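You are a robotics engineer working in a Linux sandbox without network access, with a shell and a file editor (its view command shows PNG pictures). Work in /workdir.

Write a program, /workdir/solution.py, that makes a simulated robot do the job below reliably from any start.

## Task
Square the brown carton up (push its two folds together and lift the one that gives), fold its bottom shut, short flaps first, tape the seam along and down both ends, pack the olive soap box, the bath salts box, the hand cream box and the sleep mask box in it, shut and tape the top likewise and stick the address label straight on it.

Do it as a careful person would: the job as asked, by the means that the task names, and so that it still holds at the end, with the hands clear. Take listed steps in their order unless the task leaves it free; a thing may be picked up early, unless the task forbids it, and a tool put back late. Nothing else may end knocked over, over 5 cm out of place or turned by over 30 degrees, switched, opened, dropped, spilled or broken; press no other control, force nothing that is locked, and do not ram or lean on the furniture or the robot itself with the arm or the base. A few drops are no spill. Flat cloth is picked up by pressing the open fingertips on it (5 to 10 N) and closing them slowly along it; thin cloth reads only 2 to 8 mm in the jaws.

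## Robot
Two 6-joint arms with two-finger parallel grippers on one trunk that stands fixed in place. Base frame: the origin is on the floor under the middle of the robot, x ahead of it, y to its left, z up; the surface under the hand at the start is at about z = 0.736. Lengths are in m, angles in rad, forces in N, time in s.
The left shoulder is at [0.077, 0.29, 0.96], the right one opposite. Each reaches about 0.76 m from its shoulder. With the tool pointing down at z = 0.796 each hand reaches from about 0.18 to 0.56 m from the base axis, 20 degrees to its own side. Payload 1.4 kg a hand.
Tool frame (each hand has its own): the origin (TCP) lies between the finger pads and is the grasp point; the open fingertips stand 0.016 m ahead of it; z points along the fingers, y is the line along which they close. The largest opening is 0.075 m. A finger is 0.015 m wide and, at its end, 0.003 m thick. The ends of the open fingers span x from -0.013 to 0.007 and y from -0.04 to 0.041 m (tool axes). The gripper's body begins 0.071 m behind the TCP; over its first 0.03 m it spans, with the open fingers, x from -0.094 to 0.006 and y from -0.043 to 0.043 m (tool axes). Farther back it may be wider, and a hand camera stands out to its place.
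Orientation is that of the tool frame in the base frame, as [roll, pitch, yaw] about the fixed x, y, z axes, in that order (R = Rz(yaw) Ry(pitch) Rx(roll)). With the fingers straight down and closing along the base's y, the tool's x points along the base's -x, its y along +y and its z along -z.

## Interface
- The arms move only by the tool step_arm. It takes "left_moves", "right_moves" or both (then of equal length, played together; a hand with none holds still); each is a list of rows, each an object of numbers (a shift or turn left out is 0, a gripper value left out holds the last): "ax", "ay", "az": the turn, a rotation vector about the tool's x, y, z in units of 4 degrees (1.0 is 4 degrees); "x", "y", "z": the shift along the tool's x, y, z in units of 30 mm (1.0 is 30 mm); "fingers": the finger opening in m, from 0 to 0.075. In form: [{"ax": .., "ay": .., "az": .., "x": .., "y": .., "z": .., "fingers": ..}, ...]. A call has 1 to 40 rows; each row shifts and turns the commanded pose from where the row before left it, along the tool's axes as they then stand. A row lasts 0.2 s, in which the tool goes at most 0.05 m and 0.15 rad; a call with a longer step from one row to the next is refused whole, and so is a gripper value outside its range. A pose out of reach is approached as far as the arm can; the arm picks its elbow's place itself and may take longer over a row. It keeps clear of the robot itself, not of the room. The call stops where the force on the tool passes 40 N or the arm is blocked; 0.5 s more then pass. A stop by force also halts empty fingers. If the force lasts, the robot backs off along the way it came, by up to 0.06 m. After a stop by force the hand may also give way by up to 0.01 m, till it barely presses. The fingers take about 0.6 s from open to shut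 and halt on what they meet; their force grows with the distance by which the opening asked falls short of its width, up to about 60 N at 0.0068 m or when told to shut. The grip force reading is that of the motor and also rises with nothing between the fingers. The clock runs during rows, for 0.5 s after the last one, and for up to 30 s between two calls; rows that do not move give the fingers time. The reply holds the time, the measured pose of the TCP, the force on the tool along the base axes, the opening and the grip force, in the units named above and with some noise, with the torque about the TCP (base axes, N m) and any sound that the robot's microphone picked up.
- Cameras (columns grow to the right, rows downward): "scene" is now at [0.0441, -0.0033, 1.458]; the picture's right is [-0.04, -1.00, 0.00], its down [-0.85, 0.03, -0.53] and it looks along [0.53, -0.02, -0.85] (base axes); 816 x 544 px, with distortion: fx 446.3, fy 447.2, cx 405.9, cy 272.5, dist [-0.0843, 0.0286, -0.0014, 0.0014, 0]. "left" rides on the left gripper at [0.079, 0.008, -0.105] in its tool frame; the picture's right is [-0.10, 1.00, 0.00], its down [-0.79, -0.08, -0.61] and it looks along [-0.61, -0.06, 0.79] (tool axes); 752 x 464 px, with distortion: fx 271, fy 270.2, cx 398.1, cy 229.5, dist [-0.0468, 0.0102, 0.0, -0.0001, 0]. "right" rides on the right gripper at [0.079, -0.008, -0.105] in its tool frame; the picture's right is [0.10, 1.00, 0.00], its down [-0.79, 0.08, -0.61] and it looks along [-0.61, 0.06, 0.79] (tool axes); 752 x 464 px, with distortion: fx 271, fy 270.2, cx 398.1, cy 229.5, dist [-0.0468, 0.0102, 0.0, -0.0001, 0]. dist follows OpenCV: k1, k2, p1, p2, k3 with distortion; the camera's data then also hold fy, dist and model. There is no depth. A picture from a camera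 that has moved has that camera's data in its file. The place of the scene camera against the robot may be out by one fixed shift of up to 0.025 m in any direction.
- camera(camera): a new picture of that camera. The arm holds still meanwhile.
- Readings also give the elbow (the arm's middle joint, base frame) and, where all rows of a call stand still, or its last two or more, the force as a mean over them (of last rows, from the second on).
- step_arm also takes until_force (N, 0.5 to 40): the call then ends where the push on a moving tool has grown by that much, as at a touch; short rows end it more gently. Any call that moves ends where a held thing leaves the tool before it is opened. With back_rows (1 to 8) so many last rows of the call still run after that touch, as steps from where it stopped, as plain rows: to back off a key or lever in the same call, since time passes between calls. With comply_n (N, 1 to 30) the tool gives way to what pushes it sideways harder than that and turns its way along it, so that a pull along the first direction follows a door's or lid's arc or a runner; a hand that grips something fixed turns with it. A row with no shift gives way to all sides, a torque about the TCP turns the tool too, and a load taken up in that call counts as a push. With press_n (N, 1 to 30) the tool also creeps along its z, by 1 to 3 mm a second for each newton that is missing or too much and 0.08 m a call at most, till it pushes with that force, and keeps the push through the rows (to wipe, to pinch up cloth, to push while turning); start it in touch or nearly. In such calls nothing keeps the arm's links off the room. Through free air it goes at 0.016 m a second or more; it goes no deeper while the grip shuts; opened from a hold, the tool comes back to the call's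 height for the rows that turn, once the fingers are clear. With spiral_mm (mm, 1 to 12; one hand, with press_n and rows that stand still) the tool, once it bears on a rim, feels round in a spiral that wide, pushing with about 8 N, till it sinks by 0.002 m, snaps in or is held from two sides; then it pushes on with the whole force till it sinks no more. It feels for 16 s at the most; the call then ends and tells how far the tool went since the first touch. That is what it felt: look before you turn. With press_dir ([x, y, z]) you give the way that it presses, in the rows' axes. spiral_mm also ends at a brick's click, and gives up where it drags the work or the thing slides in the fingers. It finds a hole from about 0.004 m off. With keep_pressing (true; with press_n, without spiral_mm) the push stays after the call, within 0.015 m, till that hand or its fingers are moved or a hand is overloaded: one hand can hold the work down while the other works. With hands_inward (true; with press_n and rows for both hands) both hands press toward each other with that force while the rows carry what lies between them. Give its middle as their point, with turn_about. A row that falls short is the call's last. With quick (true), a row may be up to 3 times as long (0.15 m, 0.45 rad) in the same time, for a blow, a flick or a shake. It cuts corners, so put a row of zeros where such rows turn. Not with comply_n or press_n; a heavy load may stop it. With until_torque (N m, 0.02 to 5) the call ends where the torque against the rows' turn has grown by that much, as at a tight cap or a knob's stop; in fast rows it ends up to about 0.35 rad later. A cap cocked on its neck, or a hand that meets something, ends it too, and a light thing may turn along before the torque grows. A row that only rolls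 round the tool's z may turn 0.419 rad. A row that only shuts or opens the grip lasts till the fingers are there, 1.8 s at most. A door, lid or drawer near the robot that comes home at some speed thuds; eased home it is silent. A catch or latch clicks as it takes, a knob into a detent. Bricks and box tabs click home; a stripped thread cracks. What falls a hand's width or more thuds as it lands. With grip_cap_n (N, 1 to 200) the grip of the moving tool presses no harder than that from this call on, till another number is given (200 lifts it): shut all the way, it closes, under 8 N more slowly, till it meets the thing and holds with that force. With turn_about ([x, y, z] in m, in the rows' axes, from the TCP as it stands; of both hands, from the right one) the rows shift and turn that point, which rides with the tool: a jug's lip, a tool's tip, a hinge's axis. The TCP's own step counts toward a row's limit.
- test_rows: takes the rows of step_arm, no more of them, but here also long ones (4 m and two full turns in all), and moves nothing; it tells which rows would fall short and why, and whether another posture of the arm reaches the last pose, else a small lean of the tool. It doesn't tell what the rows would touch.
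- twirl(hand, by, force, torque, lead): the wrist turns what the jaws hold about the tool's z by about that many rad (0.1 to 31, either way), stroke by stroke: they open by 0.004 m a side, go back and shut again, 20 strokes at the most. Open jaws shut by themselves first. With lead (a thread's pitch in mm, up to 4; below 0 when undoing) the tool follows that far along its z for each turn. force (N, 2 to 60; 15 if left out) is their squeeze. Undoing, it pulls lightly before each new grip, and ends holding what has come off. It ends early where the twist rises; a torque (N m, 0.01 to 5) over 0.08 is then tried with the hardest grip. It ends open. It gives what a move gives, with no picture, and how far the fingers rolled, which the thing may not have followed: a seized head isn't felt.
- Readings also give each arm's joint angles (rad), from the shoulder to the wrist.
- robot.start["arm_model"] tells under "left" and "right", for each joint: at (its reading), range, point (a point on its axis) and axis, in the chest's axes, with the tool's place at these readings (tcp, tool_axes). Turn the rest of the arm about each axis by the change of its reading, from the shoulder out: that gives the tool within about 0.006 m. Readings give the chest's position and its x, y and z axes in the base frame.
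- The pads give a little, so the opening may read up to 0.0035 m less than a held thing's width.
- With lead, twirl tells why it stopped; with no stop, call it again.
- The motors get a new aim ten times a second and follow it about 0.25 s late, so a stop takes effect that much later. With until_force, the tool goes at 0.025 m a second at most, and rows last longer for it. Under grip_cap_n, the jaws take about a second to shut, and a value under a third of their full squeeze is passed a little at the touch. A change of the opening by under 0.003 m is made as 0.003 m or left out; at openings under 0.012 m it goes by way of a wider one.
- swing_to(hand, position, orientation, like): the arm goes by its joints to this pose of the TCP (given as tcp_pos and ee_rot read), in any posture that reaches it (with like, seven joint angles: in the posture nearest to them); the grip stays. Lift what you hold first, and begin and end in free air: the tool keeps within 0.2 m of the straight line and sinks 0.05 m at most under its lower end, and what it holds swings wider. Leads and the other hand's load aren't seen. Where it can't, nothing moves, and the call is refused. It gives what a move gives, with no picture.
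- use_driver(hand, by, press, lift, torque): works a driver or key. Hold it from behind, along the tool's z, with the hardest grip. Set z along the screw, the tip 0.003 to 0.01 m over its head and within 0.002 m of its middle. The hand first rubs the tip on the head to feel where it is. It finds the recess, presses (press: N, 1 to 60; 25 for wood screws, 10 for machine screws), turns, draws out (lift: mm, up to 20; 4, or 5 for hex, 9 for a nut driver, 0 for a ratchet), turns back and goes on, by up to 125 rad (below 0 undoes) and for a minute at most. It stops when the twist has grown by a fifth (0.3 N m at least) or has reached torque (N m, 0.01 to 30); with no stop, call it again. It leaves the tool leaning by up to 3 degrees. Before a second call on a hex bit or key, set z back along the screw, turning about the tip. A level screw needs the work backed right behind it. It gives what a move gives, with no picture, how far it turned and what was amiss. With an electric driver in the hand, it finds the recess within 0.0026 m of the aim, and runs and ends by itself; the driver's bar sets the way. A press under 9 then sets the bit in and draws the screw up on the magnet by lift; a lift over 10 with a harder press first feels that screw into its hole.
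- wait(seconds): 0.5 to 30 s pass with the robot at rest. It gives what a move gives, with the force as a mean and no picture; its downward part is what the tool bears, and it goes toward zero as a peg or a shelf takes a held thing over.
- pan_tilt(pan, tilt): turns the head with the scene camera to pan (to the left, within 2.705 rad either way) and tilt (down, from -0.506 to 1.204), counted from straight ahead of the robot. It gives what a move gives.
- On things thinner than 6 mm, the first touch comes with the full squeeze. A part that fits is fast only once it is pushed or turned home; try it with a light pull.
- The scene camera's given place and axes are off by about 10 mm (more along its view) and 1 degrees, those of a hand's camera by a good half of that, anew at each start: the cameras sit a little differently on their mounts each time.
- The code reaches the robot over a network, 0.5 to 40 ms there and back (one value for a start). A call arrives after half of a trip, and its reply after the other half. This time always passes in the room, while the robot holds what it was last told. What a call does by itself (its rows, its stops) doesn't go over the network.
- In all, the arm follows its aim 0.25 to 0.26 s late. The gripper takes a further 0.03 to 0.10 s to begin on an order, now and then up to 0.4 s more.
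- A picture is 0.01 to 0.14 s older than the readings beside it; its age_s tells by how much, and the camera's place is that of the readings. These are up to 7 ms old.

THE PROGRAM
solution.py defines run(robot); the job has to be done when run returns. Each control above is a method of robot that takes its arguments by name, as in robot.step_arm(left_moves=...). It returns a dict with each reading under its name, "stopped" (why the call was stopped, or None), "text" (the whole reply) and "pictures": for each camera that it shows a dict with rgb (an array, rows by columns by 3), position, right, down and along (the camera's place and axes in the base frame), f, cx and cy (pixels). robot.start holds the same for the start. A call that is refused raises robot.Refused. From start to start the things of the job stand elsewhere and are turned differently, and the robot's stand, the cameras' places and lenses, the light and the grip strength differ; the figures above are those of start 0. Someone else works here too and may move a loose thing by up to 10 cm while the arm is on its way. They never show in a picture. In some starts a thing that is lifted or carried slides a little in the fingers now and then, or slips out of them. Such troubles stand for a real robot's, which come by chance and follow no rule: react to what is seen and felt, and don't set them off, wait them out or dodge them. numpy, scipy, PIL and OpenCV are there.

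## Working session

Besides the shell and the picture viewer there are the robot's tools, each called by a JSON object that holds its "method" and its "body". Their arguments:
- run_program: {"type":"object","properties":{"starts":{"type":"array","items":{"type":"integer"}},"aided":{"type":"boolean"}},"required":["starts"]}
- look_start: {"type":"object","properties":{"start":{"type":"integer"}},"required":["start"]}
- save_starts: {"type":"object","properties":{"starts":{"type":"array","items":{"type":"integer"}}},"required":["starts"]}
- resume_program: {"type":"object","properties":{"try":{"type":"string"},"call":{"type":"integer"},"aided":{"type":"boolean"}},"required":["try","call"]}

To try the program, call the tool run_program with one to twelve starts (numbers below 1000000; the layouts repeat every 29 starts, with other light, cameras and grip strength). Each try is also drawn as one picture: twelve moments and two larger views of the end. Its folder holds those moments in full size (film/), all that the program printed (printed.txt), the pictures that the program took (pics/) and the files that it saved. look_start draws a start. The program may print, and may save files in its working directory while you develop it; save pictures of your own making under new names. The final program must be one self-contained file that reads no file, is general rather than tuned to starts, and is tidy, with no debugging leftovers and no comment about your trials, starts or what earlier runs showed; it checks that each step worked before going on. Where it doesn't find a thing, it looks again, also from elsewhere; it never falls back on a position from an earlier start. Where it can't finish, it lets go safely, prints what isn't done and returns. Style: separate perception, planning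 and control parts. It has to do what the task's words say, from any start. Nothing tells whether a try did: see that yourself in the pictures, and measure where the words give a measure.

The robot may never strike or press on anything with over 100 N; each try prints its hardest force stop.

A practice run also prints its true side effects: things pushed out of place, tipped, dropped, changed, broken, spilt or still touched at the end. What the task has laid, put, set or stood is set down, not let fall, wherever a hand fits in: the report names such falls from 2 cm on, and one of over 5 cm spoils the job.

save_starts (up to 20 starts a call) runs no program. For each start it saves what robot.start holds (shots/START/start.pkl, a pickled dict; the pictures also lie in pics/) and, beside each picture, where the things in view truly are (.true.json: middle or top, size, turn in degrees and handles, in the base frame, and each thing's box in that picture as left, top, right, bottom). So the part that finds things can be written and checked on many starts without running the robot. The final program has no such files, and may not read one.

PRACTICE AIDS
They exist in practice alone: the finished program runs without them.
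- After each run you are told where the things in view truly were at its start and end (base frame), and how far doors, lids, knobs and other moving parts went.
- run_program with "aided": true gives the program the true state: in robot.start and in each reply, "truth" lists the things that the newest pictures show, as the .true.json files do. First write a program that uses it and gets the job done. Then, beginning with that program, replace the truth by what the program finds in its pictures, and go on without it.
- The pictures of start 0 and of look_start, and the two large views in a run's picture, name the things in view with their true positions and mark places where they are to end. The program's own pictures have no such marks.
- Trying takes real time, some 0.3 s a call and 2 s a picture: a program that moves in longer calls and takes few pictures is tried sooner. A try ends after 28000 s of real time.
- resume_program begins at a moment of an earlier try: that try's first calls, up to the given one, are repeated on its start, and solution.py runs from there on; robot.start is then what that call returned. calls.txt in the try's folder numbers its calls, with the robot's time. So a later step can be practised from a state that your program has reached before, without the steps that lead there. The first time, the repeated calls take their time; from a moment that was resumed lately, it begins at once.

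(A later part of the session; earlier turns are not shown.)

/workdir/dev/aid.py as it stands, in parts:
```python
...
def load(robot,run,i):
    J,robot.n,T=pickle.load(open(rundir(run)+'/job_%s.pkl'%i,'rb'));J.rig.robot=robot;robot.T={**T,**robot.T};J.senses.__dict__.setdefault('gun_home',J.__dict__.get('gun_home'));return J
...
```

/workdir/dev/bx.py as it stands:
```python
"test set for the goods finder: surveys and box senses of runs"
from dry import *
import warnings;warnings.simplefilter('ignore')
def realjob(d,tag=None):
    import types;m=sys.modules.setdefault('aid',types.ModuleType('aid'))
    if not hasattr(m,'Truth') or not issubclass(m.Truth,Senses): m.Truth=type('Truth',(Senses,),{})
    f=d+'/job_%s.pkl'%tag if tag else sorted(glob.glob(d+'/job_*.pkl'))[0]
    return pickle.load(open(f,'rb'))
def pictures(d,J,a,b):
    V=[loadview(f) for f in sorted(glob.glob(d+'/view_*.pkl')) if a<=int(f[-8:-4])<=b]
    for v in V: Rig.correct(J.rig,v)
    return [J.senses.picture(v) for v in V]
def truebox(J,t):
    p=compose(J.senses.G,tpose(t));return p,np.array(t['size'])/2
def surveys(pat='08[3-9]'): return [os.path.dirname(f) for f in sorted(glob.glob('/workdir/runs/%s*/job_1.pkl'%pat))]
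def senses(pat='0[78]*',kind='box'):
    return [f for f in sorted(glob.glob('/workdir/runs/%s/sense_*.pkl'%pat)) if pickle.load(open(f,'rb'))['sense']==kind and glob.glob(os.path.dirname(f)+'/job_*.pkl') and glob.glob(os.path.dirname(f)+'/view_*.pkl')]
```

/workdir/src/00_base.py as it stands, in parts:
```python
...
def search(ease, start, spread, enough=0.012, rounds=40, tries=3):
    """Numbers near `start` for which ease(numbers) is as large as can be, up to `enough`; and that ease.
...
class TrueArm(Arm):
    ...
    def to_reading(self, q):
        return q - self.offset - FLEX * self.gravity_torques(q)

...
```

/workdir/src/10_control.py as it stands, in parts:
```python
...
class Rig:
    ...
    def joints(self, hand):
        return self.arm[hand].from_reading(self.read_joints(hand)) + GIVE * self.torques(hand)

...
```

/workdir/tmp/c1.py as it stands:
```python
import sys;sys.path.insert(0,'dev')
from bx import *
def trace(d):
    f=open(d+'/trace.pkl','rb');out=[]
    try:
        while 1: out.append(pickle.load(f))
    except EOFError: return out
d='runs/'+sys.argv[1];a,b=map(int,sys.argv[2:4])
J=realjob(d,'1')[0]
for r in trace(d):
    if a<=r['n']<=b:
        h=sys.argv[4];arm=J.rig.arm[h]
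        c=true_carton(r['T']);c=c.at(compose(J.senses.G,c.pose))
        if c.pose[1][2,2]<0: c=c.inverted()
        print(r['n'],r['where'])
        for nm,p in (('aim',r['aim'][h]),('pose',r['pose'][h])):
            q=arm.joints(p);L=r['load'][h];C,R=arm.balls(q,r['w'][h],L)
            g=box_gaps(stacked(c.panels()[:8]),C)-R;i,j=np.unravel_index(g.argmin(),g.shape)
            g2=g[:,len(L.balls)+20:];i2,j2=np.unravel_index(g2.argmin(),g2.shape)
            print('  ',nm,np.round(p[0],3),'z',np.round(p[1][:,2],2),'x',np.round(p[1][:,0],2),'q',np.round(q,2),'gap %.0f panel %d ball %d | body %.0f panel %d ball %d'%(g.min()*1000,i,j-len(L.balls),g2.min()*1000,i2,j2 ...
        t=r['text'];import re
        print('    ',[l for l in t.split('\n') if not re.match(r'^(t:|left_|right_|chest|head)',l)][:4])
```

View /workdir/tmp/m0.png

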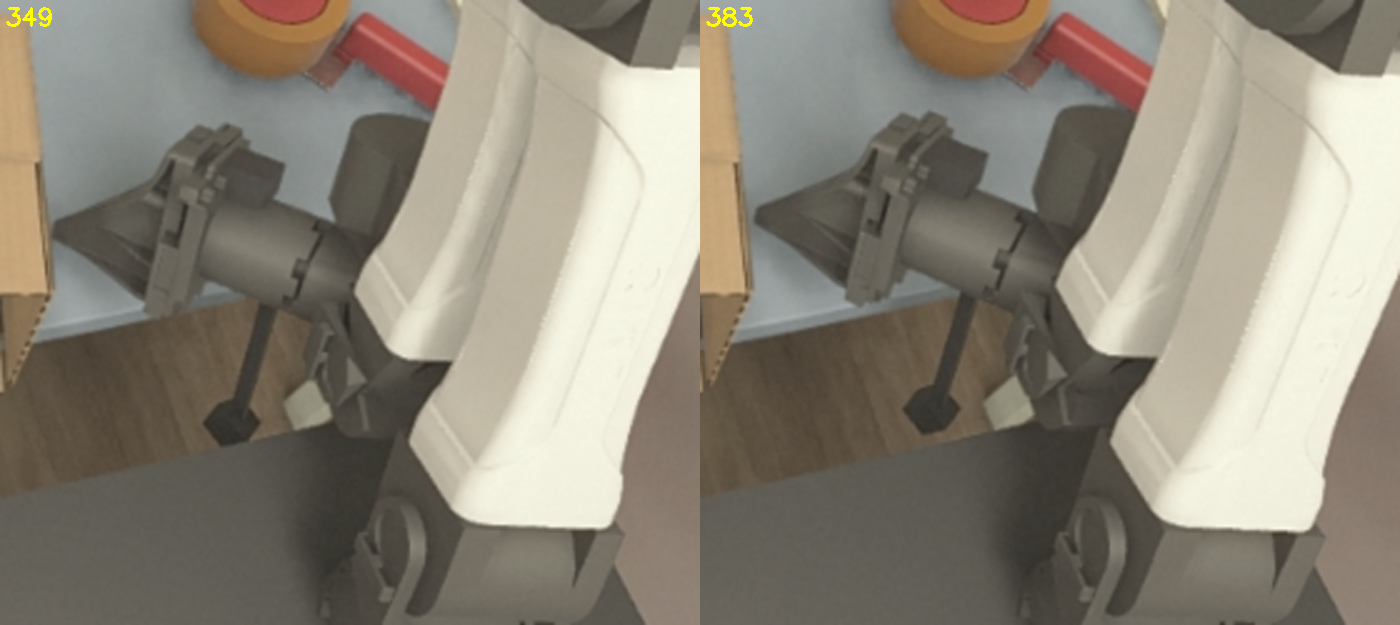

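```bash
cd /workdir && python3 tmp/c1.py 101_start111 311 318 right | cut -c1-330; python3 tmp/c1.py 101_start111 352 352 right | cut -c1-330;  python3 tmp/c1.py 101_start111 421 428 right | cut -c1-330; sed -n '/^JOINT_MIN/,$p' src/00_base.py
```

```text
311 roll_over:554
   aim [ 0.345 -0.257  0.825] z [ 0.73  0.64 -0.22] x [-0.37  0.1  -0.92] q [-0.26  0.6   2.86 -1.49  0.63 -0.  ] gap 24 panel 1 ball 0 | body 78 panel 1 ball 5
   pose [ 0.336 -0.252  0.815] z [ 0.72  0.64 -0.26] x [-0.43  0.12 -0.9 ] q [-0.25  0.61  2.87 -1.46  0.65  0.02] gap 19 panel 1 ball 0 | body 75 panel 1 ball 2
     ["right joints allow a turn about the tool's z of: [1.745, -0.524]"]
312 roll_over:554
   aim [ 0.345 -0.257  0.825] z [ 0.73  0.64 -0.22] x [-0.37  0.1  -0.92] q [-0.26  0.6   2.86 -1.49  0.63 -0.  ] gap 24 panel 1 ball 0 | body 78 panel 1 ball 5
   pose [ 0.346 -0.26   0.825] z [ 0.73  0.64 -0.22] x [-0.37  0.09 -0.93] q [-0.27  0.59  2.85 -1.47  0.62 -0.01] gap 26 panel 1 ball 0 | body 79 panel 1 ball 5
     ["left joints allow a turn about the tool's z of: [1.571, -1.92]", "right joints allow a turn about the tool's z of: [1.745, -0.524]"]
313 roll_over:554
   aim [ 0.345 -0.257  0.825] z [ 0.73  0.64 -0.22] x [-0.37  0.1  -0.92] q [-0.26  0.6   2.86 -1.49  0.63 -0.  ] gap 24 panel 1 ball 0 | body 78 panel 1 ball 5
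   pose [ 0.339 -0.256  0.82 ] z [ 0.72  0.65 -0.24] x [-0.4   0.11 -0.91] q [-0.26  0.59  2.86 -1.46  0.62 -0.  ] gap 23 panel 1 ball 0 | body 79 panel 1 ball 2
     ["right joints allow a turn about the tool's z of: [1.745, -0.524]"]
317 roll_over:556
   aim [ 0.349 -0.233  0.825] z [ 0.73  0.64 -0.22] x [-0.37  0.1  -0.92] q [-0.15  0.62  2.86 -1.57  0.74  0.06] gap -0 panel 1 ball 0 | body 57 panel 1 ball 5
   pose [ 0.33  -0.231  0.801] z [ 0.7   0.64 -0.32] x [-0.51  0.12 -0.85] q [-0.15  0.63  2.87 -1.43  0.74  0.07] gap 0 panel 1 ball 0 | body 55 panel 1 ball 2
     ["left joints allow a turn about the tool's z of: [1.745, -1.745]", "right joints allow a turn about the tool's z of: [1.222, -0.175]"]
318 roll_over:557
   aim [ 0.349 -0.233  0.825] z [ 0.73  0.64 -0.22] x [-0.37  0.1  -0.92] q [-0.15  0.62  2.86 -1.57  0.74  0.06] gap -0 panel 1 ball 0 | body 53 panel 1 ball 5
   pose [ 0.328 -0.228  0.799] z [ 0.69  0.65 -0.33] x [-0.52  0.12 -0.85] q [-0.14  0.63  2.87 -1.42  0.74  0.07] gap 0 panel 1 ball 0 | body 50 panel 1 ball 2
     ["left joints allow a turn about the tool's z of: [1.396, -1.745]", "right joints allow a turn about the tool's z of: [1.222, -0.175]"]
352 roll_over:556
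   aim [ 0.341 -0.228  0.825] z [ 0.75  0.62 -0.24] x [-0.38  0.11 -0.92] q [-0.12  0.62  2.9  -1.61  0.79  0.09] gap -1 panel 1 ball 0 | body 57 panel 1 ball 5
   pose [ 0.312 -0.225  0.791] z [ 0.68  0.63 -0.37] x [-0.57  0.13 -0.81] q [-0.12  0.64  2.91 -1.42  0.78  0.09] gap 9 panel 1 ball 10 | body 57 panel 1 ball 2
     ["left joints allow a turn about the tool's z of: [2.269, -1.745]", "right joints allow a turn about the tool's z of: [1.047, -0.175]"]
421 roll_over:556
   aim [ 0.335 -0.227  0.825] z [ 0.75  0.61 -0.26] x [-0.46  0.2  -0.87] q [-0.12  0.6   2.92 -1.57  0.8   0.2 ] gap -1 panel 1 ball 0 | body 58 panel 1 ball 5
   pose [ 0.319 -0.226  0.804] z [ 0.71  0.62 -0.35] x [-0.57  0.21 -0.79] q [-0.13  0.59  2.91 -1.43  0.79  0.19] gap 2 panel 1 ball 0 | body 57 panel 1 ball 2
     ["left joints allow a turn about the tool's z of: [2.269, -1.92]", "right joints allow a turn about the tool's z of: [0.698, -0.175]"]
422 roll_over:557
   aim [ 0.335 -0.227  0.825] z [ 0.75  0.61 -0.26] x [-0.46  0.2  -0.87] q [-0.12  0.6   2.92 -1.57  0.8   0.2 ] gap -1 panel 1 ball 0 | body 55 panel 1 ball 5
   pose [ 0.317 -0.221  0.803] z [ 0.69  0.63 -0.35] x [-0.59  0.21 -0.78] q [-0.12  0.6   2.91 -1.42  0.79  0.2 ] gap 1 panel 1 ball 0 | body 54 panel 1 ball 2
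     ["left joints allow a turn about the tool's z of: [2.269, -1.92]", "right joints allow a turn about the tool's z of: [0.698, -0.175]"]
423 roll_over:560
   aim [ 0.34  -0.246  0.853] z [ 0.65  0.68 -0.34] x [-0.61  0.2  -0.77] q [-0.24  0.24  2.75 -0.79  0.62  0.08] gap -5 panel 5 ball 0 | body 45 panel 5 ball 11
   pose [ 0.357 -0.252  0.872] z [ 0.7   0.66 -0.28] x [-0.5   0.17 -0.85] q [-0.24  0.22  2.76 -0.92  0.63  0.08] gap -0 panel 1 ball 0 | body 48 panel 5 ball 11
     ["left joints allow a turn about the tool's z of: [2.443, -1.745]", "right joints allow a turn about the tool's z of: [1.92, -2.269]"]
424 roll_over:560
   aim [ 0.35  -0.274  0.873] z [ 0.28  0.79 -0.55] x [-0.95  0.16 -0.26] q [-0.31  0.43  2.04  0.61  0.58 -0.25] gap -5 panel 1 ball 0 | body 43 panel 5 ball 11
   pose [ 0.373 -0.28   0.875] z [ 0.36  0.77 -0.52] x [-0.91  0.15 -0.4 ] q [-0.31  0.42  2.05  0.47  0.56 -0.24] gap -1 panel 1 ball 0 | body 44 panel 5 ball 11
     ["left joints allow a turn about the tool's z of: [2.793, -1.396]", "right joints allow a turn about the tool's z of: [2.443, -1.92]"]
425 roll_over:560
   aim [ 0.356 -0.275  0.85 ] z [-0.06  0.83 -0.56] x [-0.93  0.16  0.34] q [-0.28  0.86  1.55  1.2   0.68 -0.16] gap -4 panel 1 ball 0 | body 47 panel 5 ball 11
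   pose [ 0.381 -0.28   0.84 ] z [ 0.05  0.83 -0.56] x [-0.97  0.18  0.19] q [-0.29  0.85  1.56  1.05  0.63 -0.17] gap 1 panel 1 ball 0 | body 52 panel 5 ball 11
     ["left joints allow a turn about the tool's z of: [2.793, -1.396]", "right joints allow a turn about the tool's z of: [2.269, -1.92]"]
426 roll_over:562
   aim [ 0.357 -0.275  0.823] z [-0.14  0.84 -0.53] x [-0.87  0.15  0.47] q [-0.27  1.02  1.43  1.29  0.69 -0.14] gap -4 panel 1 ball 0 | body 51 panel 5 ball 11
   pose [ 0.382 -0.282  0.808] z [-0.03  0.83 -0.55] x [-0.93  0.18  0.31] q [-0.28  1.02  1.43  1.13  0.66 -0.15] gap 2 panel 1 ball 0 | body 57 panel 5 ball 11
     ["left joints allow a turn about the tool's z of: [2.793, -1.396]", "right joints allow a turn about the tool's z of: [2.269, -1.92]"]
427 roll_over:562
   aim [ 0.357 -0.275  0.823] z [-0.14  0.84 -0.53] x [-0.87  0.15  0.47] q [-0.27  1.02  1.43  1.29  0.69 -0.14] gap -4 panel 1 ball 0 | body 51 panel 5 ball 11
   pose [ 0.377 -0.282  0.808] z [-0.05  0.83 -0.56] x [-0.92  0.18  0.35] q [-0.28  1.02  1.43  1.16  0.67 -0.14] gap 2 panel 1 ball 0 | body 57 panel 5 ball 11
     ["left joints allow a turn about the tool's z of: [2.618, -1.396]", "right joints allow a turn about the tool's z of: [2.269, -1.92]"]
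428 roll_over:562
   aim [ 0.354 -0.3    0.823] z [-0.14  0.84 -0.53] x [-0.87  0.15  0.47] q [-0.33  1.05  1.38  1.37  0.73 -0.22] gap 21 panel 1 ball 0 | body 76 panel 5 ball 11
   pose [ 0.372 -0.306  0.808] z [-0.05  0.83 -0.56] x [-0.92  0.18  0.36] q [-0.34  1.05  1.37  1.25  0.7  -0.22] gap 27 panel 1 ball 0 | body 81 panel 5 ball 11
     ["left joints allow a turn about the tool's z of: [2.618, -1.571]", "right joints allow a turn about the tool's z of: [2.269, -1.745]"]
JOINT_MIN = vec(-2.58, -1.535, 0.035, -1.535, 0.035, -2.059)
JOINT_MAX = vec(2.58, 2.059, 3.054, 1.535, 3.106, 2.059)
SHUNNED = vec(0.0, 0.0, 0.0, 0.0, 0.08, 0.0)    # the ends of the fifth joint's range, where the fourth and the sixth line up
UPPER_ARM, FOREARM, WRIST_LINK = 0.264, vec(0.245, 0.0, 0.06), 0.074
WRIST_TO_TCP = vec(0.044, 0.0, 0.1663)
STIFFNESS = vec(80.0, 80.0, 80.0, 10.0, 10.0, 10.0)   # of the motors, N m per rad
FLEX = vec(1.2, 1.2, 1.2, 9.0, 8.0, 8.0) * 1e-3   # sag that the motors miss, rad per N m of the arm's weight
GIVE = 0.5 * FLEX                                 # the same for loads on the tool


# Balls (x, y, z, radius) that cover one finger, from its inner face outward, and the rest of the hand.
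FINGER_BALLS = np.array([(0.001, 0.001, 0.012, 0.004), (-0.004, 0.003, 0.002, 0.005)]
                        + [(x, 0.006, -0.012, 0.0065) for x in (-0.002, -0.018)]
                        + [(x, 0.01, -0.03, 0.0105) for x in (-0.006, -0.023, -0.04)]
                        + [(x, 0.018, -0.057, 0.0165) for x in (-0.011, -0.042, -0.073)])
HAND_BALLS = np.array([(x, y, -0.086, 0.017) for x in (-0.079, -0.056, -0.032, -0.009) for y in (-0.029, 0.0, 0.029)]
                      + [(x, 0.0, -0.123, 0.01) for x in (0.0, 0.02, 0.04, 0.06)] + [(0.089, 0.0, -0.121, 0.02)]
                      + [(-0.044, 0.0, z, 0.031) for z in (-0.115, -0.14, -0.166)])
FOREARM_BALLS = np.array([(x, 0.0, 0.06, 0.038) for x in (0.245, 0.205, 0.165)]
                         + [(0.125, 0.0, 0.053, 0.04), (0.085, 0.0, 0.046, 0.046), (0.04, 0.0, 0.04, 0.055), (0.0, 0.0, 0.0, 0.05)])


# What a hand holds, in its tool frame: balls that cover it, its weight and where that acts, and its working point.
# `source` is a pose in which the hand can let go of it; at an opening under `least` it is lost.
Load = namedtuple("Load", "balls weight centre point source least", defaults=(np.zeros((0, 4)), 0.0, TIP, TIP, None, -1.0))


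def hand_balls(width):
    finger = FINGER_BALLS + (0.0, width / 2, 0.0, 0.0)
    return np.vstack([finger, finger * (1, -1, 1, 1), HAND_BALLS])


class Arm:
    """The links of one arm, with its shoulder shifted from the nominal place."""

    def __init__(self, hand, shift=(0.0, 0.0, 0.0)):
        self.side = SIDE[hand]
        self.shoulder = vec(0.06, 0.3 * self.side, 0.96) + shift

    def chain(self, q):
        """Tool pose, and a point and the axis of each joint."""
        s = self.side
        R1 = rot_z(-s * q[0])
        p2 = self.shoulder + 0.02 * R1[:, 0]
        p3 = p2 + R1 @ vec(np.sin(q[1]), 0, np.cos(q[1])) * UPPER_ARM
        p4 = p3 + R1 @ rot_y(q[1] + q[2] - np.pi / 2) @ FOREARM
        R4 = R1 @ rot_y(q[1] + q[2] + q[3] - np.pi)
        p5 = p4 - WRIST_LINK * R4[:, 2]
        R5 = R4 @ rot_x(s * (q[4] - np.pi / 2))
        R = R5 @ rot_z(s * q[5]) @ DOWN
        points = np.array([self.shoulder, p2, p3, p4, p5, p5])
        axes = np.array([-s * UP, R1[:, 1], R1[:, 1], R1[:, 1], s * R4[:, 0], s * R5[:, 2]])
        return (p5 + R @ WRIST_TO_TCP, R), points, axes

    def forward(self, q):
        return self.chain(q)[0]

    def inverse(self, pose):
        """Joint angles for a tool pose, and by how far the arm is too short (it is stretched then)."""
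        s = self.side
        w = pose[0] - pose[1] @ WRIST_TO_TCP - self.shoulder
        yaw = heading(w)
        R = rot_z(-yaw) @ pose[1]
        pitch = np.arctan2(R[0, 2], R[2, 2])
        r = np.hypot(w[0], w[1]) - 0.02 - WRIST_LINK * np.sin(pitch)
        z = w[2] - WRIST_LINK * np.cos(pitch)
        fore, d = norm(FOREARM), max(np.hypot(r, z), 1e-6)
        c = (d * d + UPPER_ARM ** 2 - fore ** 2) / (2 * d * UPPER_ARM)
        q2 = np.arctan2(r, z) - np.arccos(min(max(c, -1), 1))
        q3 = np.arctan2(r - UPPER_ARM * np.sin(q2), z - UPPER_ARM * np.cos(q2)) + np.arctan2(FOREARM[2], FOREARM[0]) - q2
        M = rot_y(pitch - np.pi).T @ R @ DOWN
        q = vec(-s * yaw, q2, q3 % (2 * np.pi), wrap(pitch - q2 - q3),
                np.pi / 2 + s * np.arctan2(-M[1, 2], M[2, 2]), s * np.arctan2(-M[0, 1], M[0, 0]))
        return q, d - UPPER_ARM - fore

    def joints(self, pose):
        return self.inverse(pose)[0]

    def jacobian(self, q, at):
        """How a point of the tool moves with each joint, 3 by 6."""
        pose, points, axes = self.chain(q)
        return cross(axes.T, (place(pose, at) - points).T)

    def balls(self, q, width, load=Load()):
        """Centres and radii of balls that cover the load, the fingers, the hand and the arm, in that order."""
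        pose, points, axes = self.chain(q)
        p2, p3, p4, p5 = points[1:5]
        hand, wrist = np.vstack([load.balls, hand_balls(width)]), self.side * axes[4]
        forearm = (p3, rot_z(-self.side * q[0]) @ rot_y(q[1] + q[2] - np.pi / 2))
        centres = [place(pose, hand[:, :3]), p5 + 0.063 * wrist, p5 + 0.028 * wrist, (p4 + p5) / 2 + 0.03 * wrist,
                   place(forearm, FOREARM_BALLS[:, :3]), p3 + np.outer((0.2, 0.4, 0.6, 0.8), p2 - p3)]
        return np.vstack(centres), np.r_[hand[:, 3], 0.039, 0.033, 0.033, FOREARM_BALLS[:, 3], [0.042] * 4]

    def gravity_torques(self, q):
        (_, R), points, axes = self.chain(q)
        p2, p3, p4, p5 = points[1:5]
        centres = np.array([p2, (p2 + p3) / 2, (p3 + p4) / 2, 0.3 * p4 + 0.7 * p5, p5 + 0.03 * R[:, 2], p5 + 0.085 * R[:, 2]])
        weights = 9.81 * vec(0.0, 1.24, 0.85, 0.46, 0.35, 0.51)
        arms = np.cumsum((weights[:, None] * centres)[::-1], 0)[::-1] - np.cumsum(weights[::-1])[::-1, None] * points
        return arms[:, 0] * axes[:, 1] - arms[:, 1] * axes[:, 0]


NOMINAL = {hand: Arm(hand) for hand in HANDS}


class TrueArm(Arm):
    """An arm as it really is: its joints are off from their readings and give under its weight."""

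    def __init__(self, hand, shift=(0.0, 0.0, 0.0), offset=(0.0,) * 6):
        super().__init__(hand, shift)
        self.offset = np.array(offset)

    def from_reading(self, q):
        return q + self.offset + FLEX * self.gravity_torques(q)

    def to_reading(self, q):
        return q - self.offset - FLEX * self.gravity_torques(q)

    def strain(self, q, load, force):
        """How far the commands must lie beyond these joint angles to carry a load and push with a force."""
        torques = self.jacobian(q, load.point).T @ force
        if load.weight:
            torques += load.weight * self.jacobian(q, load.centre)[2]
        return torques * (1 / STIFFNESS + GIVE)

    def margins(self, q, short):
        """How far each joint is from its limits and the arm from being stretched, in rad; below 0 is beyond."""
        spare = -short - 0.004
        return np.append(np.minimum(q - self.offset - JOINT_MIN, JOINT_MAX - q + self.offset) - SHUNNED, 10 * spare + np.clip(20 * spare, -0.08, 0))

    def slack(self, pose):
        return self.margins(*self.inverse(pose)).min()


def tool(yaw=0.0, pitch=0.0, roll=0.0):
    """Tool rotation from degrees: pitch 0 points down and 90 level, toward the heading yaw."""
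    return rot_z(rad(yaw)) @ rot_y(-rad(pitch)) @ DOWN @ rot_z(rad(roll))


def holding(point, R, at=TIP):
    """The tool pose with rotation R that brings its own point `at` to a point."""
    return np.asarray(point, float) - R @ at, R


class Unfinished(Exception):
    """A step cannot be done; the text says why."""


def found(thing, name):
    if thing is None:
        raise Unfinished("the %s is not to be seen" % name)
    return thing
```

```bash
cd /workdir && cat > tmp/q1.py <<'E'
import sys;sys.path.insert(0,'dev')
from bx import *
import re
def trace(d):
    f=open(d+'/trace.pkl','rb');out=[]
    try:
        while 1: out.append(pickle.load(f))
    except EOFError: return out
d='runs/'+sys.argv[1];a,b=map(int,sys.argv[2:4]);h=sys.argv[4]
J=realjob(d,'1')[0];arm=J.rig.arm[h];print(np.round(arm.offset,3))
for r in trace(d):
    if a<=r['n']<=b:
        t=r['text']
        print(r['n'],r['where'],'want',np.round(arm.to_reading(arm.joints(r['aim'][h])),3),'is',np.round(arm.to_reading(arm.joints(r['pose'][h])),3),re.search(h+r'_ft_force: (.*)',t).group(1),re.search(h+r'_moment: (.*)',t).group(1),[l for l in t.split('\n') if not re.match(r'^(t:|left|right|chest|head)',l)][:2])
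E
python3 tmp/q1.py 101_start111 311 318 right; python3 tmp/q1.py 101_start111 346 352 right; cat src/10_control.py
```

```text
[-0.    -0.015  0.003 -0.148  0.023  0.003]
311 roll_over:554 want [-0.261  0.605  2.853 -1.352  0.604 -0.005] is [-0.246  0.615  2.865 -1.318  0.622  0.015] [0.8, 0.5, -0.1] [0.08, 0.24, -0.05] []
312 roll_over:554 want [-0.261  0.605  2.853 -1.352  0.604 -0.005] is [-0.268  0.596  2.847 -1.333  0.6   -0.013] [0.4, 0.3, -0.9] [0.03, 0.25, -0.02] []
313 roll_over:554 want [-0.261  0.605  2.853 -1.352  0.604 -0.005] is [-0.262  0.604  2.859 -1.319  0.601 -0.005] [0.8, -3.0, 0.9] [0.08, 0.27, 0.0] []
317 roll_over:556 want [-0.147  0.633  2.859 -1.437  0.712  0.06 ] is [-0.148  0.639  2.864 -1.292  0.717  0.064] [1.9, -4.8, 3.1] [0.1, 0.68, 0.04] []
318 roll_over:557 want [-0.147  0.633  2.859 -1.437  0.712  0.06 ] is [-0.139  0.642  2.864 -1.283  0.714  0.065] [-0.6, -13.0, 0.7] [-0.01, 0.61, -0.11] []
[-0.    -0.015  0.003 -0.148  0.023  0.003]
346 roll_over:554 want [-0.24   0.603  2.904 -1.404  0.648  0.021] is [-0.226  0.615  2.918 -1.308  0.665  0.043] [0.4, -3.1, 1.7] [0.14, 0.44, 0.0] []
347 roll_over:554 want [-0.24   0.603  2.904 -1.404  0.648  0.021] is [-0.242  0.574  2.883 -1.309  0.648  0.005] [2.9, -3.5, 6.6] [0.13, 0.72, -0.03] []
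348 roll_over:554 want [-0.24   0.603  2.904 -1.404  0.648  0.021] is [-0.237  0.611  2.918 -1.295  0.649  0.027] [3.2, -3.3, 5.5] [0.13, 0.75, 0.03] []
352 roll_over:556 want [-0.119  0.63   2.9   -1.476  0.762  0.085] is [-0.124  0.645  2.907 -1.279  0.752  0.084] [2.1, -3.9, 4.0] [0.1, 0.72, 0.06] []


# ======================================================================================
# Control: moving the arms and taking pictures
# ======================================================================================

class View:
    """A picture with its camera."""

    def __init__(self, name, picture, q, give, widths):
        self.name, self.q, self.give, self.widths, self.rgb = name, q, give, widths, picture["rgb"]
        self.told = (np.array(picture["position"], float),
                     Rotation.from_matrix(np.column_stack([picture[k] for k in ("right", "down", "along")])).as_matrix())
        self.pose, self.hands, self.balls = self.told, {}, {}
        self.focal = vec(picture["f"], picture.get("fy", picture["f"]))
        self.centre = vec(picture["cx"], picture["cy"])
        self.dist = np.array(picture.get("dist", np.zeros(5)), float)

    def _distortion(self, x, y):
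        k1, k2, p1, p2, k3 = self.dist
        r = np.minimum(x * x + y * y, 4.0)
        return 1 + r * (k1 + r * (k2 + r * k3)), 2 * p1 * x * y + p2 * (r + 2 * x * x), p1 * (r + 2 * y * y) + 2 * p2 * x * y

    def project(self, points, pose=None):
        P = local(pose or self.pose, points)
        depth = np.maximum(P[..., 2], 1e-3)
        x, y = P[..., 0] / depth, P[..., 1] / depth
        gain, dx, dy = self._distortion(x, y)
        return np.stack([x * gain + dx, y * gain + dy], -1) * self.focal + self.centre

    def rays(self, pixels):
        xd, yd = np.moveaxis((np.asarray(pixels, float) - self.centre) / self.focal, -1, 0)
        x, y = xd, yd
        for _ in range(10):
            gain, dx, dy = self._distortion(x, y)
            x, y = (xd - dx) / gain, (yd - dy) / gain
        return np.stack([x, y, np.ones_like(x)], -1) @ self.pose[1].T


class Rig:
    """The robot, moved in true poses: makes up for the readings' errors, friction, loads and pushes."""

    ROW_SHIFT, ROW_TURN = 0.044, 0.135

    def __init__(self, robot):
        self.robot, self.reading = robot, robot.start
        self.arm = {hand: TrueArm(hand) for hand in HANDS}
        self.mount = {name: np.zeros(6) for name in HANDS + ("scene",)}
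        self.home = {hand: self.read_joints(hand) for hand in HANDS}
        self.sent = {hand: self.read_pose(hand) for hand in HANDS}
        self.aim = {hand: self.pose(hand) for hand in HANDS}
        self.lead = {hand: np.zeros(6) for hand in HANDS}
        self.trim = {hand: np.zeros(6) for hand in HANDS}
        self.load = {hand: Load() for hand in HANDS}

    def call(self, name, **arguments):
        try:
            reply = getattr(self.robot, name)(**arguments)
        except self.robot.Refused as refusal:
            raise Unfinished("the robot refused: %s" % refusal) from None
        if "left_tcp_pos" in reply:
            self.reading = reply
        return reply

    def read_pose(self, hand):
        return (np.array(self.reading[hand + "_tcp_pos"]),
                Rotation.from_euler("xyz", self.reading[hand + "_ee_rot"]).as_matrix())

    def read_joints(self, hand):
        coarse = np.array(self.reading[hand + "_joint angles"])[[0, 1, 3, 4, 5, 6]]
        fine = NOMINAL[hand].joints(self.read_pose(hand))
        return fine if np.abs(fine - coarse).max() < 0.02 else coarse

    def torques(self, hand):
        """What loads the motors, from how far they are off their commands."""
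        return STIFFNESS * np.clip(self.read_joints(hand) - NOMINAL[hand].joints(self.sent[hand]), -0.4, 0.4)

    def joints(self, hand):
        return self.arm[hand].from_reading(self.read_joints(hand)) + GIVE * self.torques(hand)

    def pose(self, hand):
        return self.arm[hand].forward(self.joints(hand))

    def width(self, hand):
        return self.reading[hand + "_grip_width"]

    def where(self, hand):
        """The place of the hand's working point."""
        return place(self.pose(hand), self.load[hand].point)

    def lag(self, hand):
        """Where the working point is, less where it was aimed."""
        return self.where(hand) - place(self.aim[hand], self.load[hand].point)

    def push(self, hand):
        """The force that the working point exerts, from the motors' loads."""
        arm, q, load = self.arm[hand], self.joints(hand), self.load[hand]
        torques = -self.torques(hand) - STIFFNESS * self.lead[hand] - load.weight * arm.jacobian(q, load.centre)[2]
        trust = 1 / vec(0.4, 0.6, 0.5, 0.07, 0.07, 0.07)
        return np.linalg.lstsq(arm.jacobian(q, load.point).T * trust[:, None], torques * trust, rcond=None)[0]

    def look(self, name="scene"):
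        picture = self.call("camera", camera=name)["pictures"][name]
        view = View(name, picture, {hand: self.read_joints(hand) for hand in HANDS},
                    {hand: GIVE * self.torques(hand) for hand in HANDS}, {hand: self.width(hand) for hand in HANDS})
        self.correct(view)
        return view

    def correct(self, view, hands=HANDS):
        """Give a view the true poses of its camera and of the hands."""
        for hand in hands:
            q = self.arm[hand].from_reading(view.q[hand]) + view.give[hand]
            view.hands[hand] = self.arm[hand].forward(q)
            if hands is HANDS:
                view.balls[hand] = self.arm[hand].balls(q, view.widths[hand])
        mount = self.mount[view.name]
        view.pose = compose(view.told, (mount[:3], turn(mount[3:])))
        if view.name != "scene":
            view.pose = compose(view.hands[view.name], compose(invert(NOMINAL[view.name].forward(view.q[view.name])), view.pose))

    def turn_head(self, pan, tilt):
        self.call("pan_tilt", pan=float(pan), tilt=float(tilt))

    def wait(self, seconds):
        self.call("wait", seconds=float(seconds))

    def _commands(self, hand, poses):
        """What to command for these true poses, with the lead that overcomes each joint's friction."""
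        arm = self.arm[hand]
        before, lead, commands, leads = arm.joints(self.aim[hand]), self.lead[hand], [], []
        for pose in poses:
            q = arm.joints(pose)
            friction = vec(0.005, 0.006, 0.009, 0.009, 0.007, 0.006)
            friction[1] += 0.0011 * abs(arm.gravity_torques(q)[1])
            lead = np.clip(lead + 3.0 * (q - before), -friction, friction)
            wanted = arm.to_reading(q) + lead + self.trim[hand] + arm.strain(q, self.load[hand], push_of(pose))
            wanted[2] = max(wanted[2], 0.3)
            commands.append(NOMINAL[hand].forward(np.clip(wanted, JOINT_MIN + 0.003, JOINT_MAX - 0.003)))
            leads.append(lead)
            before = q
        return commands, leads

    def anchor(self, hand):
        """Make the robot's commanded pose known again, where the hand now is."""
        self.aim[hand], self.lead[hand], self.trim[hand] = self.pose(hand), np.zeros(6), np.zeros(6)
        command = self._commands(hand, [self.aim[hand]])[0][0]
        try:
            self.call("swing_to", hand=hand, position=command[0].tolist(), like=self.reading[hand + "_joint angles"],
                      orientation=Rotation.from_matrix(command[1]).as_euler("xyz").tolist())
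            self.sent[hand] = command
        except Unfinished:
            self.sent[hand] = self.read_pose(hand)

    def relax(self):
        """Stop pushing on anything, and forget the loads that are gone."""
        for hand in HANDS:
            self.aim[hand], self.trim[hand] = self.pose(hand), np.zeros(6)
        self.move(hold=10, **self.aim)
        self.load = {hand: load if self.width(hand) > load.least else Load() for hand, load in self.load.items()}

    def follow(self, paths, fingers=None, hold=0, late=False, **options):
        """Play a pose per row for each hand named. The fingers go to their openings at once, or `late` on the way."""
        count = max(len(path) for path in paths.values()) + hold
        paths = {hand: list(path) + [path[-1]] * (count - len(path)) for hand, path in paths.items()}
        plans = {hand: self._commands(hand, path) for hand, path in paths.items()}
        steps = []
        for i in range(count):
            ends = {hand: (plan[0][i - 1] if i else self.sent[hand], plan[0][i]) for hand, plan in plans.items()}
            parts = int(max(np.max(np.divide(apart(*pair), (0.049, 0.147))) for pair in ends.values())) + 1
            steps += [(i, {hand: blend(*pair, (k + 1) / parts) for hand, pair in ends.items()}) for k in range(parts)]
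        for first in range(0, len(steps), 40):
            moves = {hand + "_moves": [] for hand in paths}
            for i, step in steps[first:first + 40]:
                for hand, command in step.items():
                    shift, R = compose(invert(self.sent[hand]), command)
                    row = dict(zip(("x", "y", "z", "ax", "ay", "az"), np.r_[shift / 0.03, deg(turn_of(R)) / 4].tolist()))
                    if fingers and hand in fingers and (i > count - 4 or not late):
                        row["fingers"] = float(np.clip(fingers[hand], 0.0, OPEN))
                    moves[hand + "_moves"].append(row)
                    self.sent[hand], self.aim[hand], self.lead[hand] = command, paths[hand][i], plans[hand][1][i]
            reply = self.call("step_arm", **moves, **options)
            if reply["stopped"] or "out of reach" in reply["text"]:
                grazed = "left the tool" in reply["text"] and not any(self.load[hand].source for hand in paths)
                for hand in HANDS:          # a stop changes the commands of both
                    paths.setdefault(hand, [self.aim[hand]] * count)
                    self.sent[hand] = self.read_pose(hand)
                    self.anchor(hand)
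                if grazed:
                    reached = np.argmin(np.sum([[apart(pose, self.aim[hand])[0] for pose in path] for hand, path in paths.items()], 0))
                    return self.follow({hand: path[reached:] for hand, path in paths.items()}, fingers, 0, late, **options)
                raise Unfinished("an arm was stopped: %s" % (reply["stopped"] or "out of reach"))

    def move(self, step=0.03, fingers=None, hold=0, **ways):
        """Move each hand named in straight lines through its poses, the hands in step with each other."""
        ways = {hand: way if isinstance(way, list) else [way] for hand, way in ways.items()}
        legs = max(len(way) for way in ways.values())
        ways = {hand: [self.aim[hand]] + way + [way[-1]] * (legs - len(way)) for hand, way in ways.items()}
        limit = (min(step, self.ROW_SHIFT), min(5 * step, self.ROW_TURN))
        paths = {hand: [] for hand in ways}
        for i in range(legs):
            rows = 1 + int(max(max(*np.divide(apart(way[i], way[i + 1]), limit), norm(push_of(way[i]) - push_of(way[i + 1])) / 3)
                               for way in ways.values()))
            for hand, way in ways.items():
                paths[hand] += [blend(way[i], way[i + 1], (k + 1) / rows) for k in range(rows)]
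        self.follow(paths, fingers, hold)

    def sweep(self, fingers, step=0.04, **ways):
        """Move each hand named evenly in its joints through these joint angles: for long ways through free air.

        The fingers close only at the end, when nothing is between them any more."""
        limit = (min(step, self.ROW_SHIFT), min(5 * step, self.ROW_TURN))
        paths = {}
        for hand, way in ways.items():
            arm, path = self.arm[hand], [self.aim[hand]]
            for a, b in zip([arm.joints(self.aim[hand])] + way, way):
                dense = [arm.forward(a + (b - a) * t) for t in np.linspace(0, 1, 2 + int(np.abs(b - a).max() / 0.015))]
                for pose, following in zip(dense[1:], dense[2:]):
                    if np.max(np.divide(apart(path[-1], following), limit)) > 1:
                        path.append(pose)
                path += [dense[-1]] * 2
            paths[hand] = path[1:-1]
        self.follow(paths, fingers, late=any(opening < self.width(hand) for hand, opening in fingers.items()))

    def grip(self, most=200, **openings):
        """Set the fingers' openings; they squeeze with no more than `most` N."""
        self.follow({hand: [self.aim[hand]] * (4 if most > 60 else 7) for hand in openings}, openings, grip_cap_n=most)

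    def shortfall(self, hand, pose):
        """By how much each joint is short of a pose, as far as its range goes."""
        arm = self.arm[hand]
        return arm.from_reading(np.clip(arm.to_reading(arm.joints(pose)), JOINT_MIN, JOINT_MAX)) - self.joints(hand)

    def steer(self, hand):
        """In touch: trim the commands toward the aim, across the way that the hand pushes."""
        aim, push = self.aim[hand], push_of(self.aim[hand])
        wanted = shifted(aim, push * (self.lag(hand) @ push) / max(push @ push, 1e-9))
        self.trim[hand] = np.clip(self.trim[hand] + 0.7 * self.shortfall(hand, wanted), -0.25, 0.25)

    def settle(self, *hands, rounds=2, within=0.0015):
        """In free air: trim the commands until the hands are where they are aimed."""
        for _ in range(rounds):
            off = [hand for hand in hands if norm(self.lag(hand)) > within or apart(self.pose(hand), self.aim[hand])[1] > 0.012]
            if not off:
                return
            for hand in off:
                if norm(self.lag(hand)) > 0.006 and self.push(hand) @ unit(self.lag(hand)) < -11:
                    raise Unfinished("the %s hand has met something" % hand)
                error = self.shortfall(hand, self.aim[hand])
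                self.trim[hand], self.lead[hand] = np.clip(self.trim[hand] + error, -0.25, 0.25), self.lead[hand] + 3 * error
            self.follow({hand: [self.aim[hand]] for hand in off})
```

```bash
cd /workdir && cat > tmp/q2.py <<'E'
import sys;sys.path.insert(0,'dev')
from bx import *
def trace(d):
    f=open(d+'/trace.pkl','rb');out=[]
    try:
        while 1: out.append(pickle.load(f))
    except EOFError: return out
rows=[]
for d in sorted(glob.glob('runs/096*')+glob.glob('runs/098*')+glob.glob('runs/101*')):
    try: J=realjob(d,'1')[0]
    except Exception as e: continue
    for r in trace(d):
        if r['n']<55: continue
        for h in HANDS:
            arm=J.rig.arm[h]
            rows.append((d[5:],r['n'],r['where'],h,arm.joints(r['aim'][h]),arm.joints(r['pose'][h]),arm.offset))
pickle.dump(rows,open('tmp/q2.pkl','wb'))
A=np.array([r[4] for r in rows]);P=np.array([r[5] for r in rows]);O=np.array([r[6] for r in rows])
print('offset sd',np.round(O.std(0),3),'max',np.round(np.abs(O).max(0),3))
print('aim',np.round(A.min(0),2),np.round(A.max(0),2));print('pose',np.round(P.min(0),2),np.round(P.max(0),2))
for j,s in ((3,-1),(3,1),(2,1),(4,-1),(4,1),(5,-1),(5,1)):
    print('joint',j+1,s);seen=set()
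    for i in np.argsort(-s*A[:,j]):
        r=rows[i]
        if (r[0],r[3]) in seen: continue
        seen.add((r[0],r[3]))
        print('  ',r[0],r[1],r[2],r[3][0],'aim %.2f is %.2f off %.2f'%(r[4][j],r[5][j],r[6][j]),'q3 %.2f q5 %.2f q6 %.2f'%tuple(r[5][[2,4,5]]))
        if len(seen)>(11 if (j,s)==(3,-1) else 3): break
E
python3 tmp/q2.py
```

```text
offset sd [0.007 0.005 0.005 0.05  0.03  0.037] max [0.017 0.021 0.012 0.153 0.069 0.098]
aim [-1.28 -0.68  0.24 -1.61  0.07 -2.08] [1.4  1.53 2.94 1.67 2.55 2.05]
pose [-1.28 -0.68  0.31 -1.53  0.07 -2.07] [1.4  1.5  2.94 1.57 2.55 2.05]
joint 4 -1
   101_start111 352 roll_over:556 r aim -1.61 is -1.42 off -0.15 q3 2.91 q5 0.78 q6 0.09
   096_start82 549 fold_flaps:325 r aim -1.61 is -1.47 off -0.15 q3 2.55 q5 0.43 q6 1.46
   101_start110 553 fold_flaps:328 r aim -1.58 is -1.53 off -0.07 q3 2.62 q5 0.48 q6 1.46
   101_start104 604 fold_flaps:328 r aim -1.55 is -1.52 off -0.07 q3 2.59 q5 0.40 q6 1.42
   098_start90 596 fold_flaps:325 r aim -1.53 is -1.52 off -0.03 q3 2.54 q5 0.43 q6 1.43
   096_start80 535 fold_flaps:325 r aim -1.53 is -1.48 off 0.01 q3 2.60 q5 0.34 q6 1.36
   098_start100 305 roll_over:536 l aim -1.52 is -1.52 off -0.06 q3 2.70 q5 0.98 q6 0.05
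   098_start89 321 roll_over:538 r aim -1.52 is -1.50 off -0.05 q3 2.57 q5 0.84 q6 0.20
   098_start98 655 show_label:741 l aim -1.50 is -1.49 off -0.09 q3 2.13 q5 0.26 q6 -1.93
   096_start69 711 lay_label:725 l aim -1.49 is -1.53 off -0.07 q3 2.21 q5 0.32 q6 -1.93
   098_start93 692 lay_label:768 l aim -1.49 is -1.48 off -0.07 q3 2.32 q5 0.21 q6 -1.88
   098_start93 635 run_tape:510 r aim -1.49 is -1.48 off -0.03 q3 2.59 q5 2.25 q6 -0.88
joint 4 1
   098_start99 509 put_back:797 r aim 1.67 is 1.52 off 0.06 q3 0.34 q5 1.40 q6 0.88
   101_start105 592 pick_box:644 r aim 1.62 is 1.50 off 0.06 q3 0.45 q5 1.45 q6 0.46
   098_start95 133 stand_up:201 r aim 1.60 is 1.56 off 0.13 q3 1.21 q5 1.49 q6 0.42
   096_start86 602 fold_flaps:304 r aim 1.55 is 1.57 off 0.07 q3 1.57 q5 0.95 q6 -2.01
joint 3 1
   098_start100 311 roll_over:539 r aim 2.94 is 2.93 off 0.00 q3 2.93 q5 0.61 q6 -0.06
   096_start80 296 roll_over:496 r aim 2.93 is 2.94 off -0.00 q3 2.94 q5 0.57 q6 -0.04
   101_start111 417 roll_over:554 r aim 2.93 is 2.94 off 0.00 q3 2.94 q5 0.68 q6 0.13
   096_start81 394 roll_over:497 r aim 2.92 is 2.93 off -0.01 q3 2.93 q5 0.58 q6 -0.05
joint 5 -1
   096_start82 549 fold_flaps:325 l aim 0.07 is 0.07 off -0.05 q3 0.54 q5 0.07 q6 -0.28
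   096_start73 252 fold_flaps:325 l aim 0.07 is 0.09 off -0.01 q3 0.66 q5 0.09 q6 -0.39
   101_start107 213 fold_flaps:328 l aim 0.08 is 0.10 off -0.03 q3 1.07 q5 0.10 q6 -0.47
   096_start86 253 fold_flaps:325 l aim 0.08 is 0.09 off -0.04 q3 1.05 q5 0.09 q6 -0.37
joint 5 1
   098_start93 686 take_label:726 l aim 2.55 is 2.55 off -0.04 q3 0.78 q5 2.55 q6 -0.81
   098_start100 578 take_label:726 l aim 2.51 is 2.50 off 0.03 q3 2.04 q5 2.50 q6 -0.89
   101_start102 840 take_label:748 l aim 2.49 is 2.48 off -0.01 q3 0.97 q5 2.48 q6 -0.92
   098_start100 546 run_tape:508 r aim 2.47 is 2.47 off 0.02 q3 2.42 q5 2.47 q6 -0.88
joint 6 -1
   098_start89 743 lay_label:768 l aim -2.08 is -2.07 off -0.07 q3 2.30 q5 0.44 q6 -2.07
   096_start84 530 fold_flaps:304 r aim -2.07 is -2.07 off -0.10 q3 1.79 q5 0.84 q6 -2.07
   101_start103 653 lay_label:790 r aim -2.06 is -2.04 off -0.06 q3 0.97 q5 1.32 q6 -2.04
   101_start107 342 pick_box:646 l aim -2.05 is -2.05 off -0.06 q3 2.45 q5 1.80 q6 -2.05
joint 6 1
   098_start97 476 pick_box:628 l aim 2.05 is 2.05 off -0.01 q3 0.82 q5 1.29 q6 2.05
   098_start100 330 pick_box:629 l aim 2.04 is 2.04 off 0.01 q3 2.06 q5 1.18 q6 2.04
   098_start98 123 take_gun:362 r aim 2.04 is 2.04 off 0.00 q3 0.93 q5 1.09 q6 2.04
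   098_start93 486 pick_box:628 l aim 2.03 is 2.03 off 0.07 q3 1.57 q5 1.53 q6 2.03
```

```bash
cd /workdir && cat > tmp/q3.py <<'E'
import pickle,numpy as np
rows=pickle.load(open('tmp/q2.pkl','rb'))
seen={}
for r in rows:
    if r[4][3]<-1.36 and r[2].startswith(('roll_over','rest','pick_box','lay_label','show')):
        k=(r[0],r[3],r[2][:6])
        if k not in seen or r[4][3]<seen[k][4][3]: seen[k]=r
for r in sorted(seen.values(),key=lambda r:r[4][3])[:34]:
    print(r[0],r[1],r[2],r[3][0],'aim %.2f lag %.3f off %.2f'%(r[4][3],r[5][3]-r[4][3],r[6][3]),np.round(r[5],2))
E
python3 tmp/q3.py; ls runs/101_start111/film; head -3 runs/101_start111/log.txt; sed -n 349,352p runs/101_start111/calls.txt | cut -c1-200
```

```text
101_start111 352 roll_over:556 r aim -1.61 lag 0.196 off -0.15 [-0.12  0.64  2.91 -1.42  0.78  0.09]
096_start82 311 roll_over:496 r aim -1.55 lag 0.093 off -0.15 [-0.24  0.63  2.86 -1.46  0.61  0.  ]
098_start100 303 roll_over:536 l aim -1.52 lag 0.000 off -0.06 [ 0.39  0.66  2.7  -1.52  1.    0.05]
098_start89 321 roll_over:538 r aim -1.52 lag 0.021 off -0.05 [-0.04  0.73  2.57 -1.5   0.84  0.2 ]
098_start98 655 show_label:741 l aim -1.50 lag 0.008 off -0.09 [ 0.48  0.7   2.13 -1.49  0.26 -1.93]
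098_start98 658 lay_label:768 l aim -1.50 lag 0.016 off -0.09 [ 0.48  0.69  2.14 -1.49  0.26 -1.92]
096_start69 706 show_label:698 l aim -1.49 lag -0.007 off -0.07 [ 0.51  0.64  2.21 -1.5   0.32 -1.94]
096_start69 710 lay_label:725 l aim -1.49 lag -0.032 off -0.07 [ 0.51  0.63  2.21 -1.53  0.32 -1.93]
098_start93 687 show_label:741 l aim -1.49 lag -0.017 off -0.07 [ 0.61  0.51  2.32 -1.51  0.21 -1.87]
098_start93 691 lay_label:768 l aim -1.49 lag 0.011 off -0.07 [ 0.61  0.49  2.32 -1.48  0.21 -1.88]
101_start108 638 show_label:763 l aim -1.48 lag -0.013 off -0.07 [ 0.6   0.59  2.24 -1.5   0.28 -1.96]
101_start108 641 lay_label:790 l aim -1.48 lag -0.010 off -0.07 [ 0.59  0.6   2.23 -1.49  0.27 -1.95]
098_start100 579 show_label:741 l aim -1.48 lag -0.018 off -0.06 [ 0.59  0.49  2.34 -1.5   0.26 -1.92]
098_start100 582 lay_label:768 l aim -1.48 lag -0.006 off -0.06 [ 0.59  0.49  2.34 -1.49  0.26 -1.93]
098_start90 342 roll_over:538 r aim -1.45 lag 0.016 off -0.03 [-0.31  0.59  2.86 -1.44  0.49 -0.15]
101_start112 312 roll_over:556 r aim -1.45 lag -0.025 off -0.02 [-0.33  0.6   2.87 -1.48  0.48 -0.15]
101_start110 298 roll_over:556 r aim -1.45 lag -0.014 off -0.07 [-0.18  0.56  2.88 -1.46  0.55 -0.09]
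098_start92 297 roll_over:538 r aim -1.45 lag 0.007 off 0.00 [-0.16  0.63  2.74 -1.44  0.66  0.02]
101_start109 675 show_label:763 l aim -1.44 lag -0.019 off 0.04 [ 0.67  0.41  2.47 -1.46  0.49 -2.03]
101_start109 678 lay_label:790 l aim -1.44 lag 0.016 off 0.04 [ 0.66  0.4   2.46 -1.43  0.47 -2.05]
096_start86 733 show_label:698 l aim -1.43 lag -0.015 off -0.01 [ 0.72  0.6   2.18 -1.45  0.3  -1.93]
096_start86 736 lay_label:725 l aim -1.43 lag 0.006 off -0.01 [ 0.73  0.6   2.17 -1.43  0.32 -1.96]
101_start107 713 show_label:763 l aim -1.43 lag -0.007 off -0.01 [ 0.61  0.47  2.37 -1.44  0.36 -2.01]
101_start107 716 lay_label:790 l aim -1.43 lag 0.003 off -0.01 [ 0.61  0.47  2.36 -1.43  0.36 -2.01]
096_start81 393 roll_over:496 r aim -1.43 lag -0.013 off -0.06 [-0.26  0.51  2.92 -1.44  0.58 -0.06]
101_start112 704 show_label:763 l aim -1.43 lag -0.021 off -0.01 [ 0.63  0.65  2.1  -1.45  0.2  -1.93]
101_start112 707 lay_label:790 l aim -1.43 lag -0.009 off -0.01 [ 0.63  0.65  2.08 -1.44  0.19 -1.92]
101_start103 649 show_label:763 l aim -1.43 lag -0.021 off -0.01 [ 0.58  0.68  2.11 -1.45  0.27 -1.93]
101_start103 653 lay_label:790 l aim -1.43 lag -0.005 off -0.01 [ 0.58  0.66  2.11 -1.43  0.27 -1.93]
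101_start110 271 roll_over:554 l aim -1.43 lag -0.002 off 0.03 [ 1.14  0.51  2.67 -1.43  2.1   0.17]
101_start108 296 roll_over:556 r aim -1.43 lag 0.005 off 0.02 [-0.28  0.6   2.84 -1.42  0.56 -0.11]
098_start89 738 show_label:741 l aim -1.42 lag -0.020 off 0.03 [ 0.59  0.52  2.3  -1.44  0.44 -2.07]
098_start89 742 lay_label:768 l aim -1.42 lag -0.010 off 0.03 [ 0.6   0.5   2.3  -1.43  0.44 -2.07]
098_start97 351 roll_over:536 l aim -1.42 lag -0.000 off 0.01 [ 0.29  0.75  2.42 -1.42  0.86  0.27]
00_0s.png
01_461s.png
02_636s.png
03_739s.png
04_942s.png
05_1072s.png
06_1144s.png
07_1279s.png
08_1400s.png
09_1461s.png
10_1473s.png
11_1520s.png
== step 1 at call 54 t 117 cpu 26
> #54 open_up (0.48 -0.13 -91) 
> #84 stand_up (0.39 -0.14 -83) 
349 663.6 s camera
350 663.7 s camera
351 663.7 s camera
352 665.6 s step_arm
```

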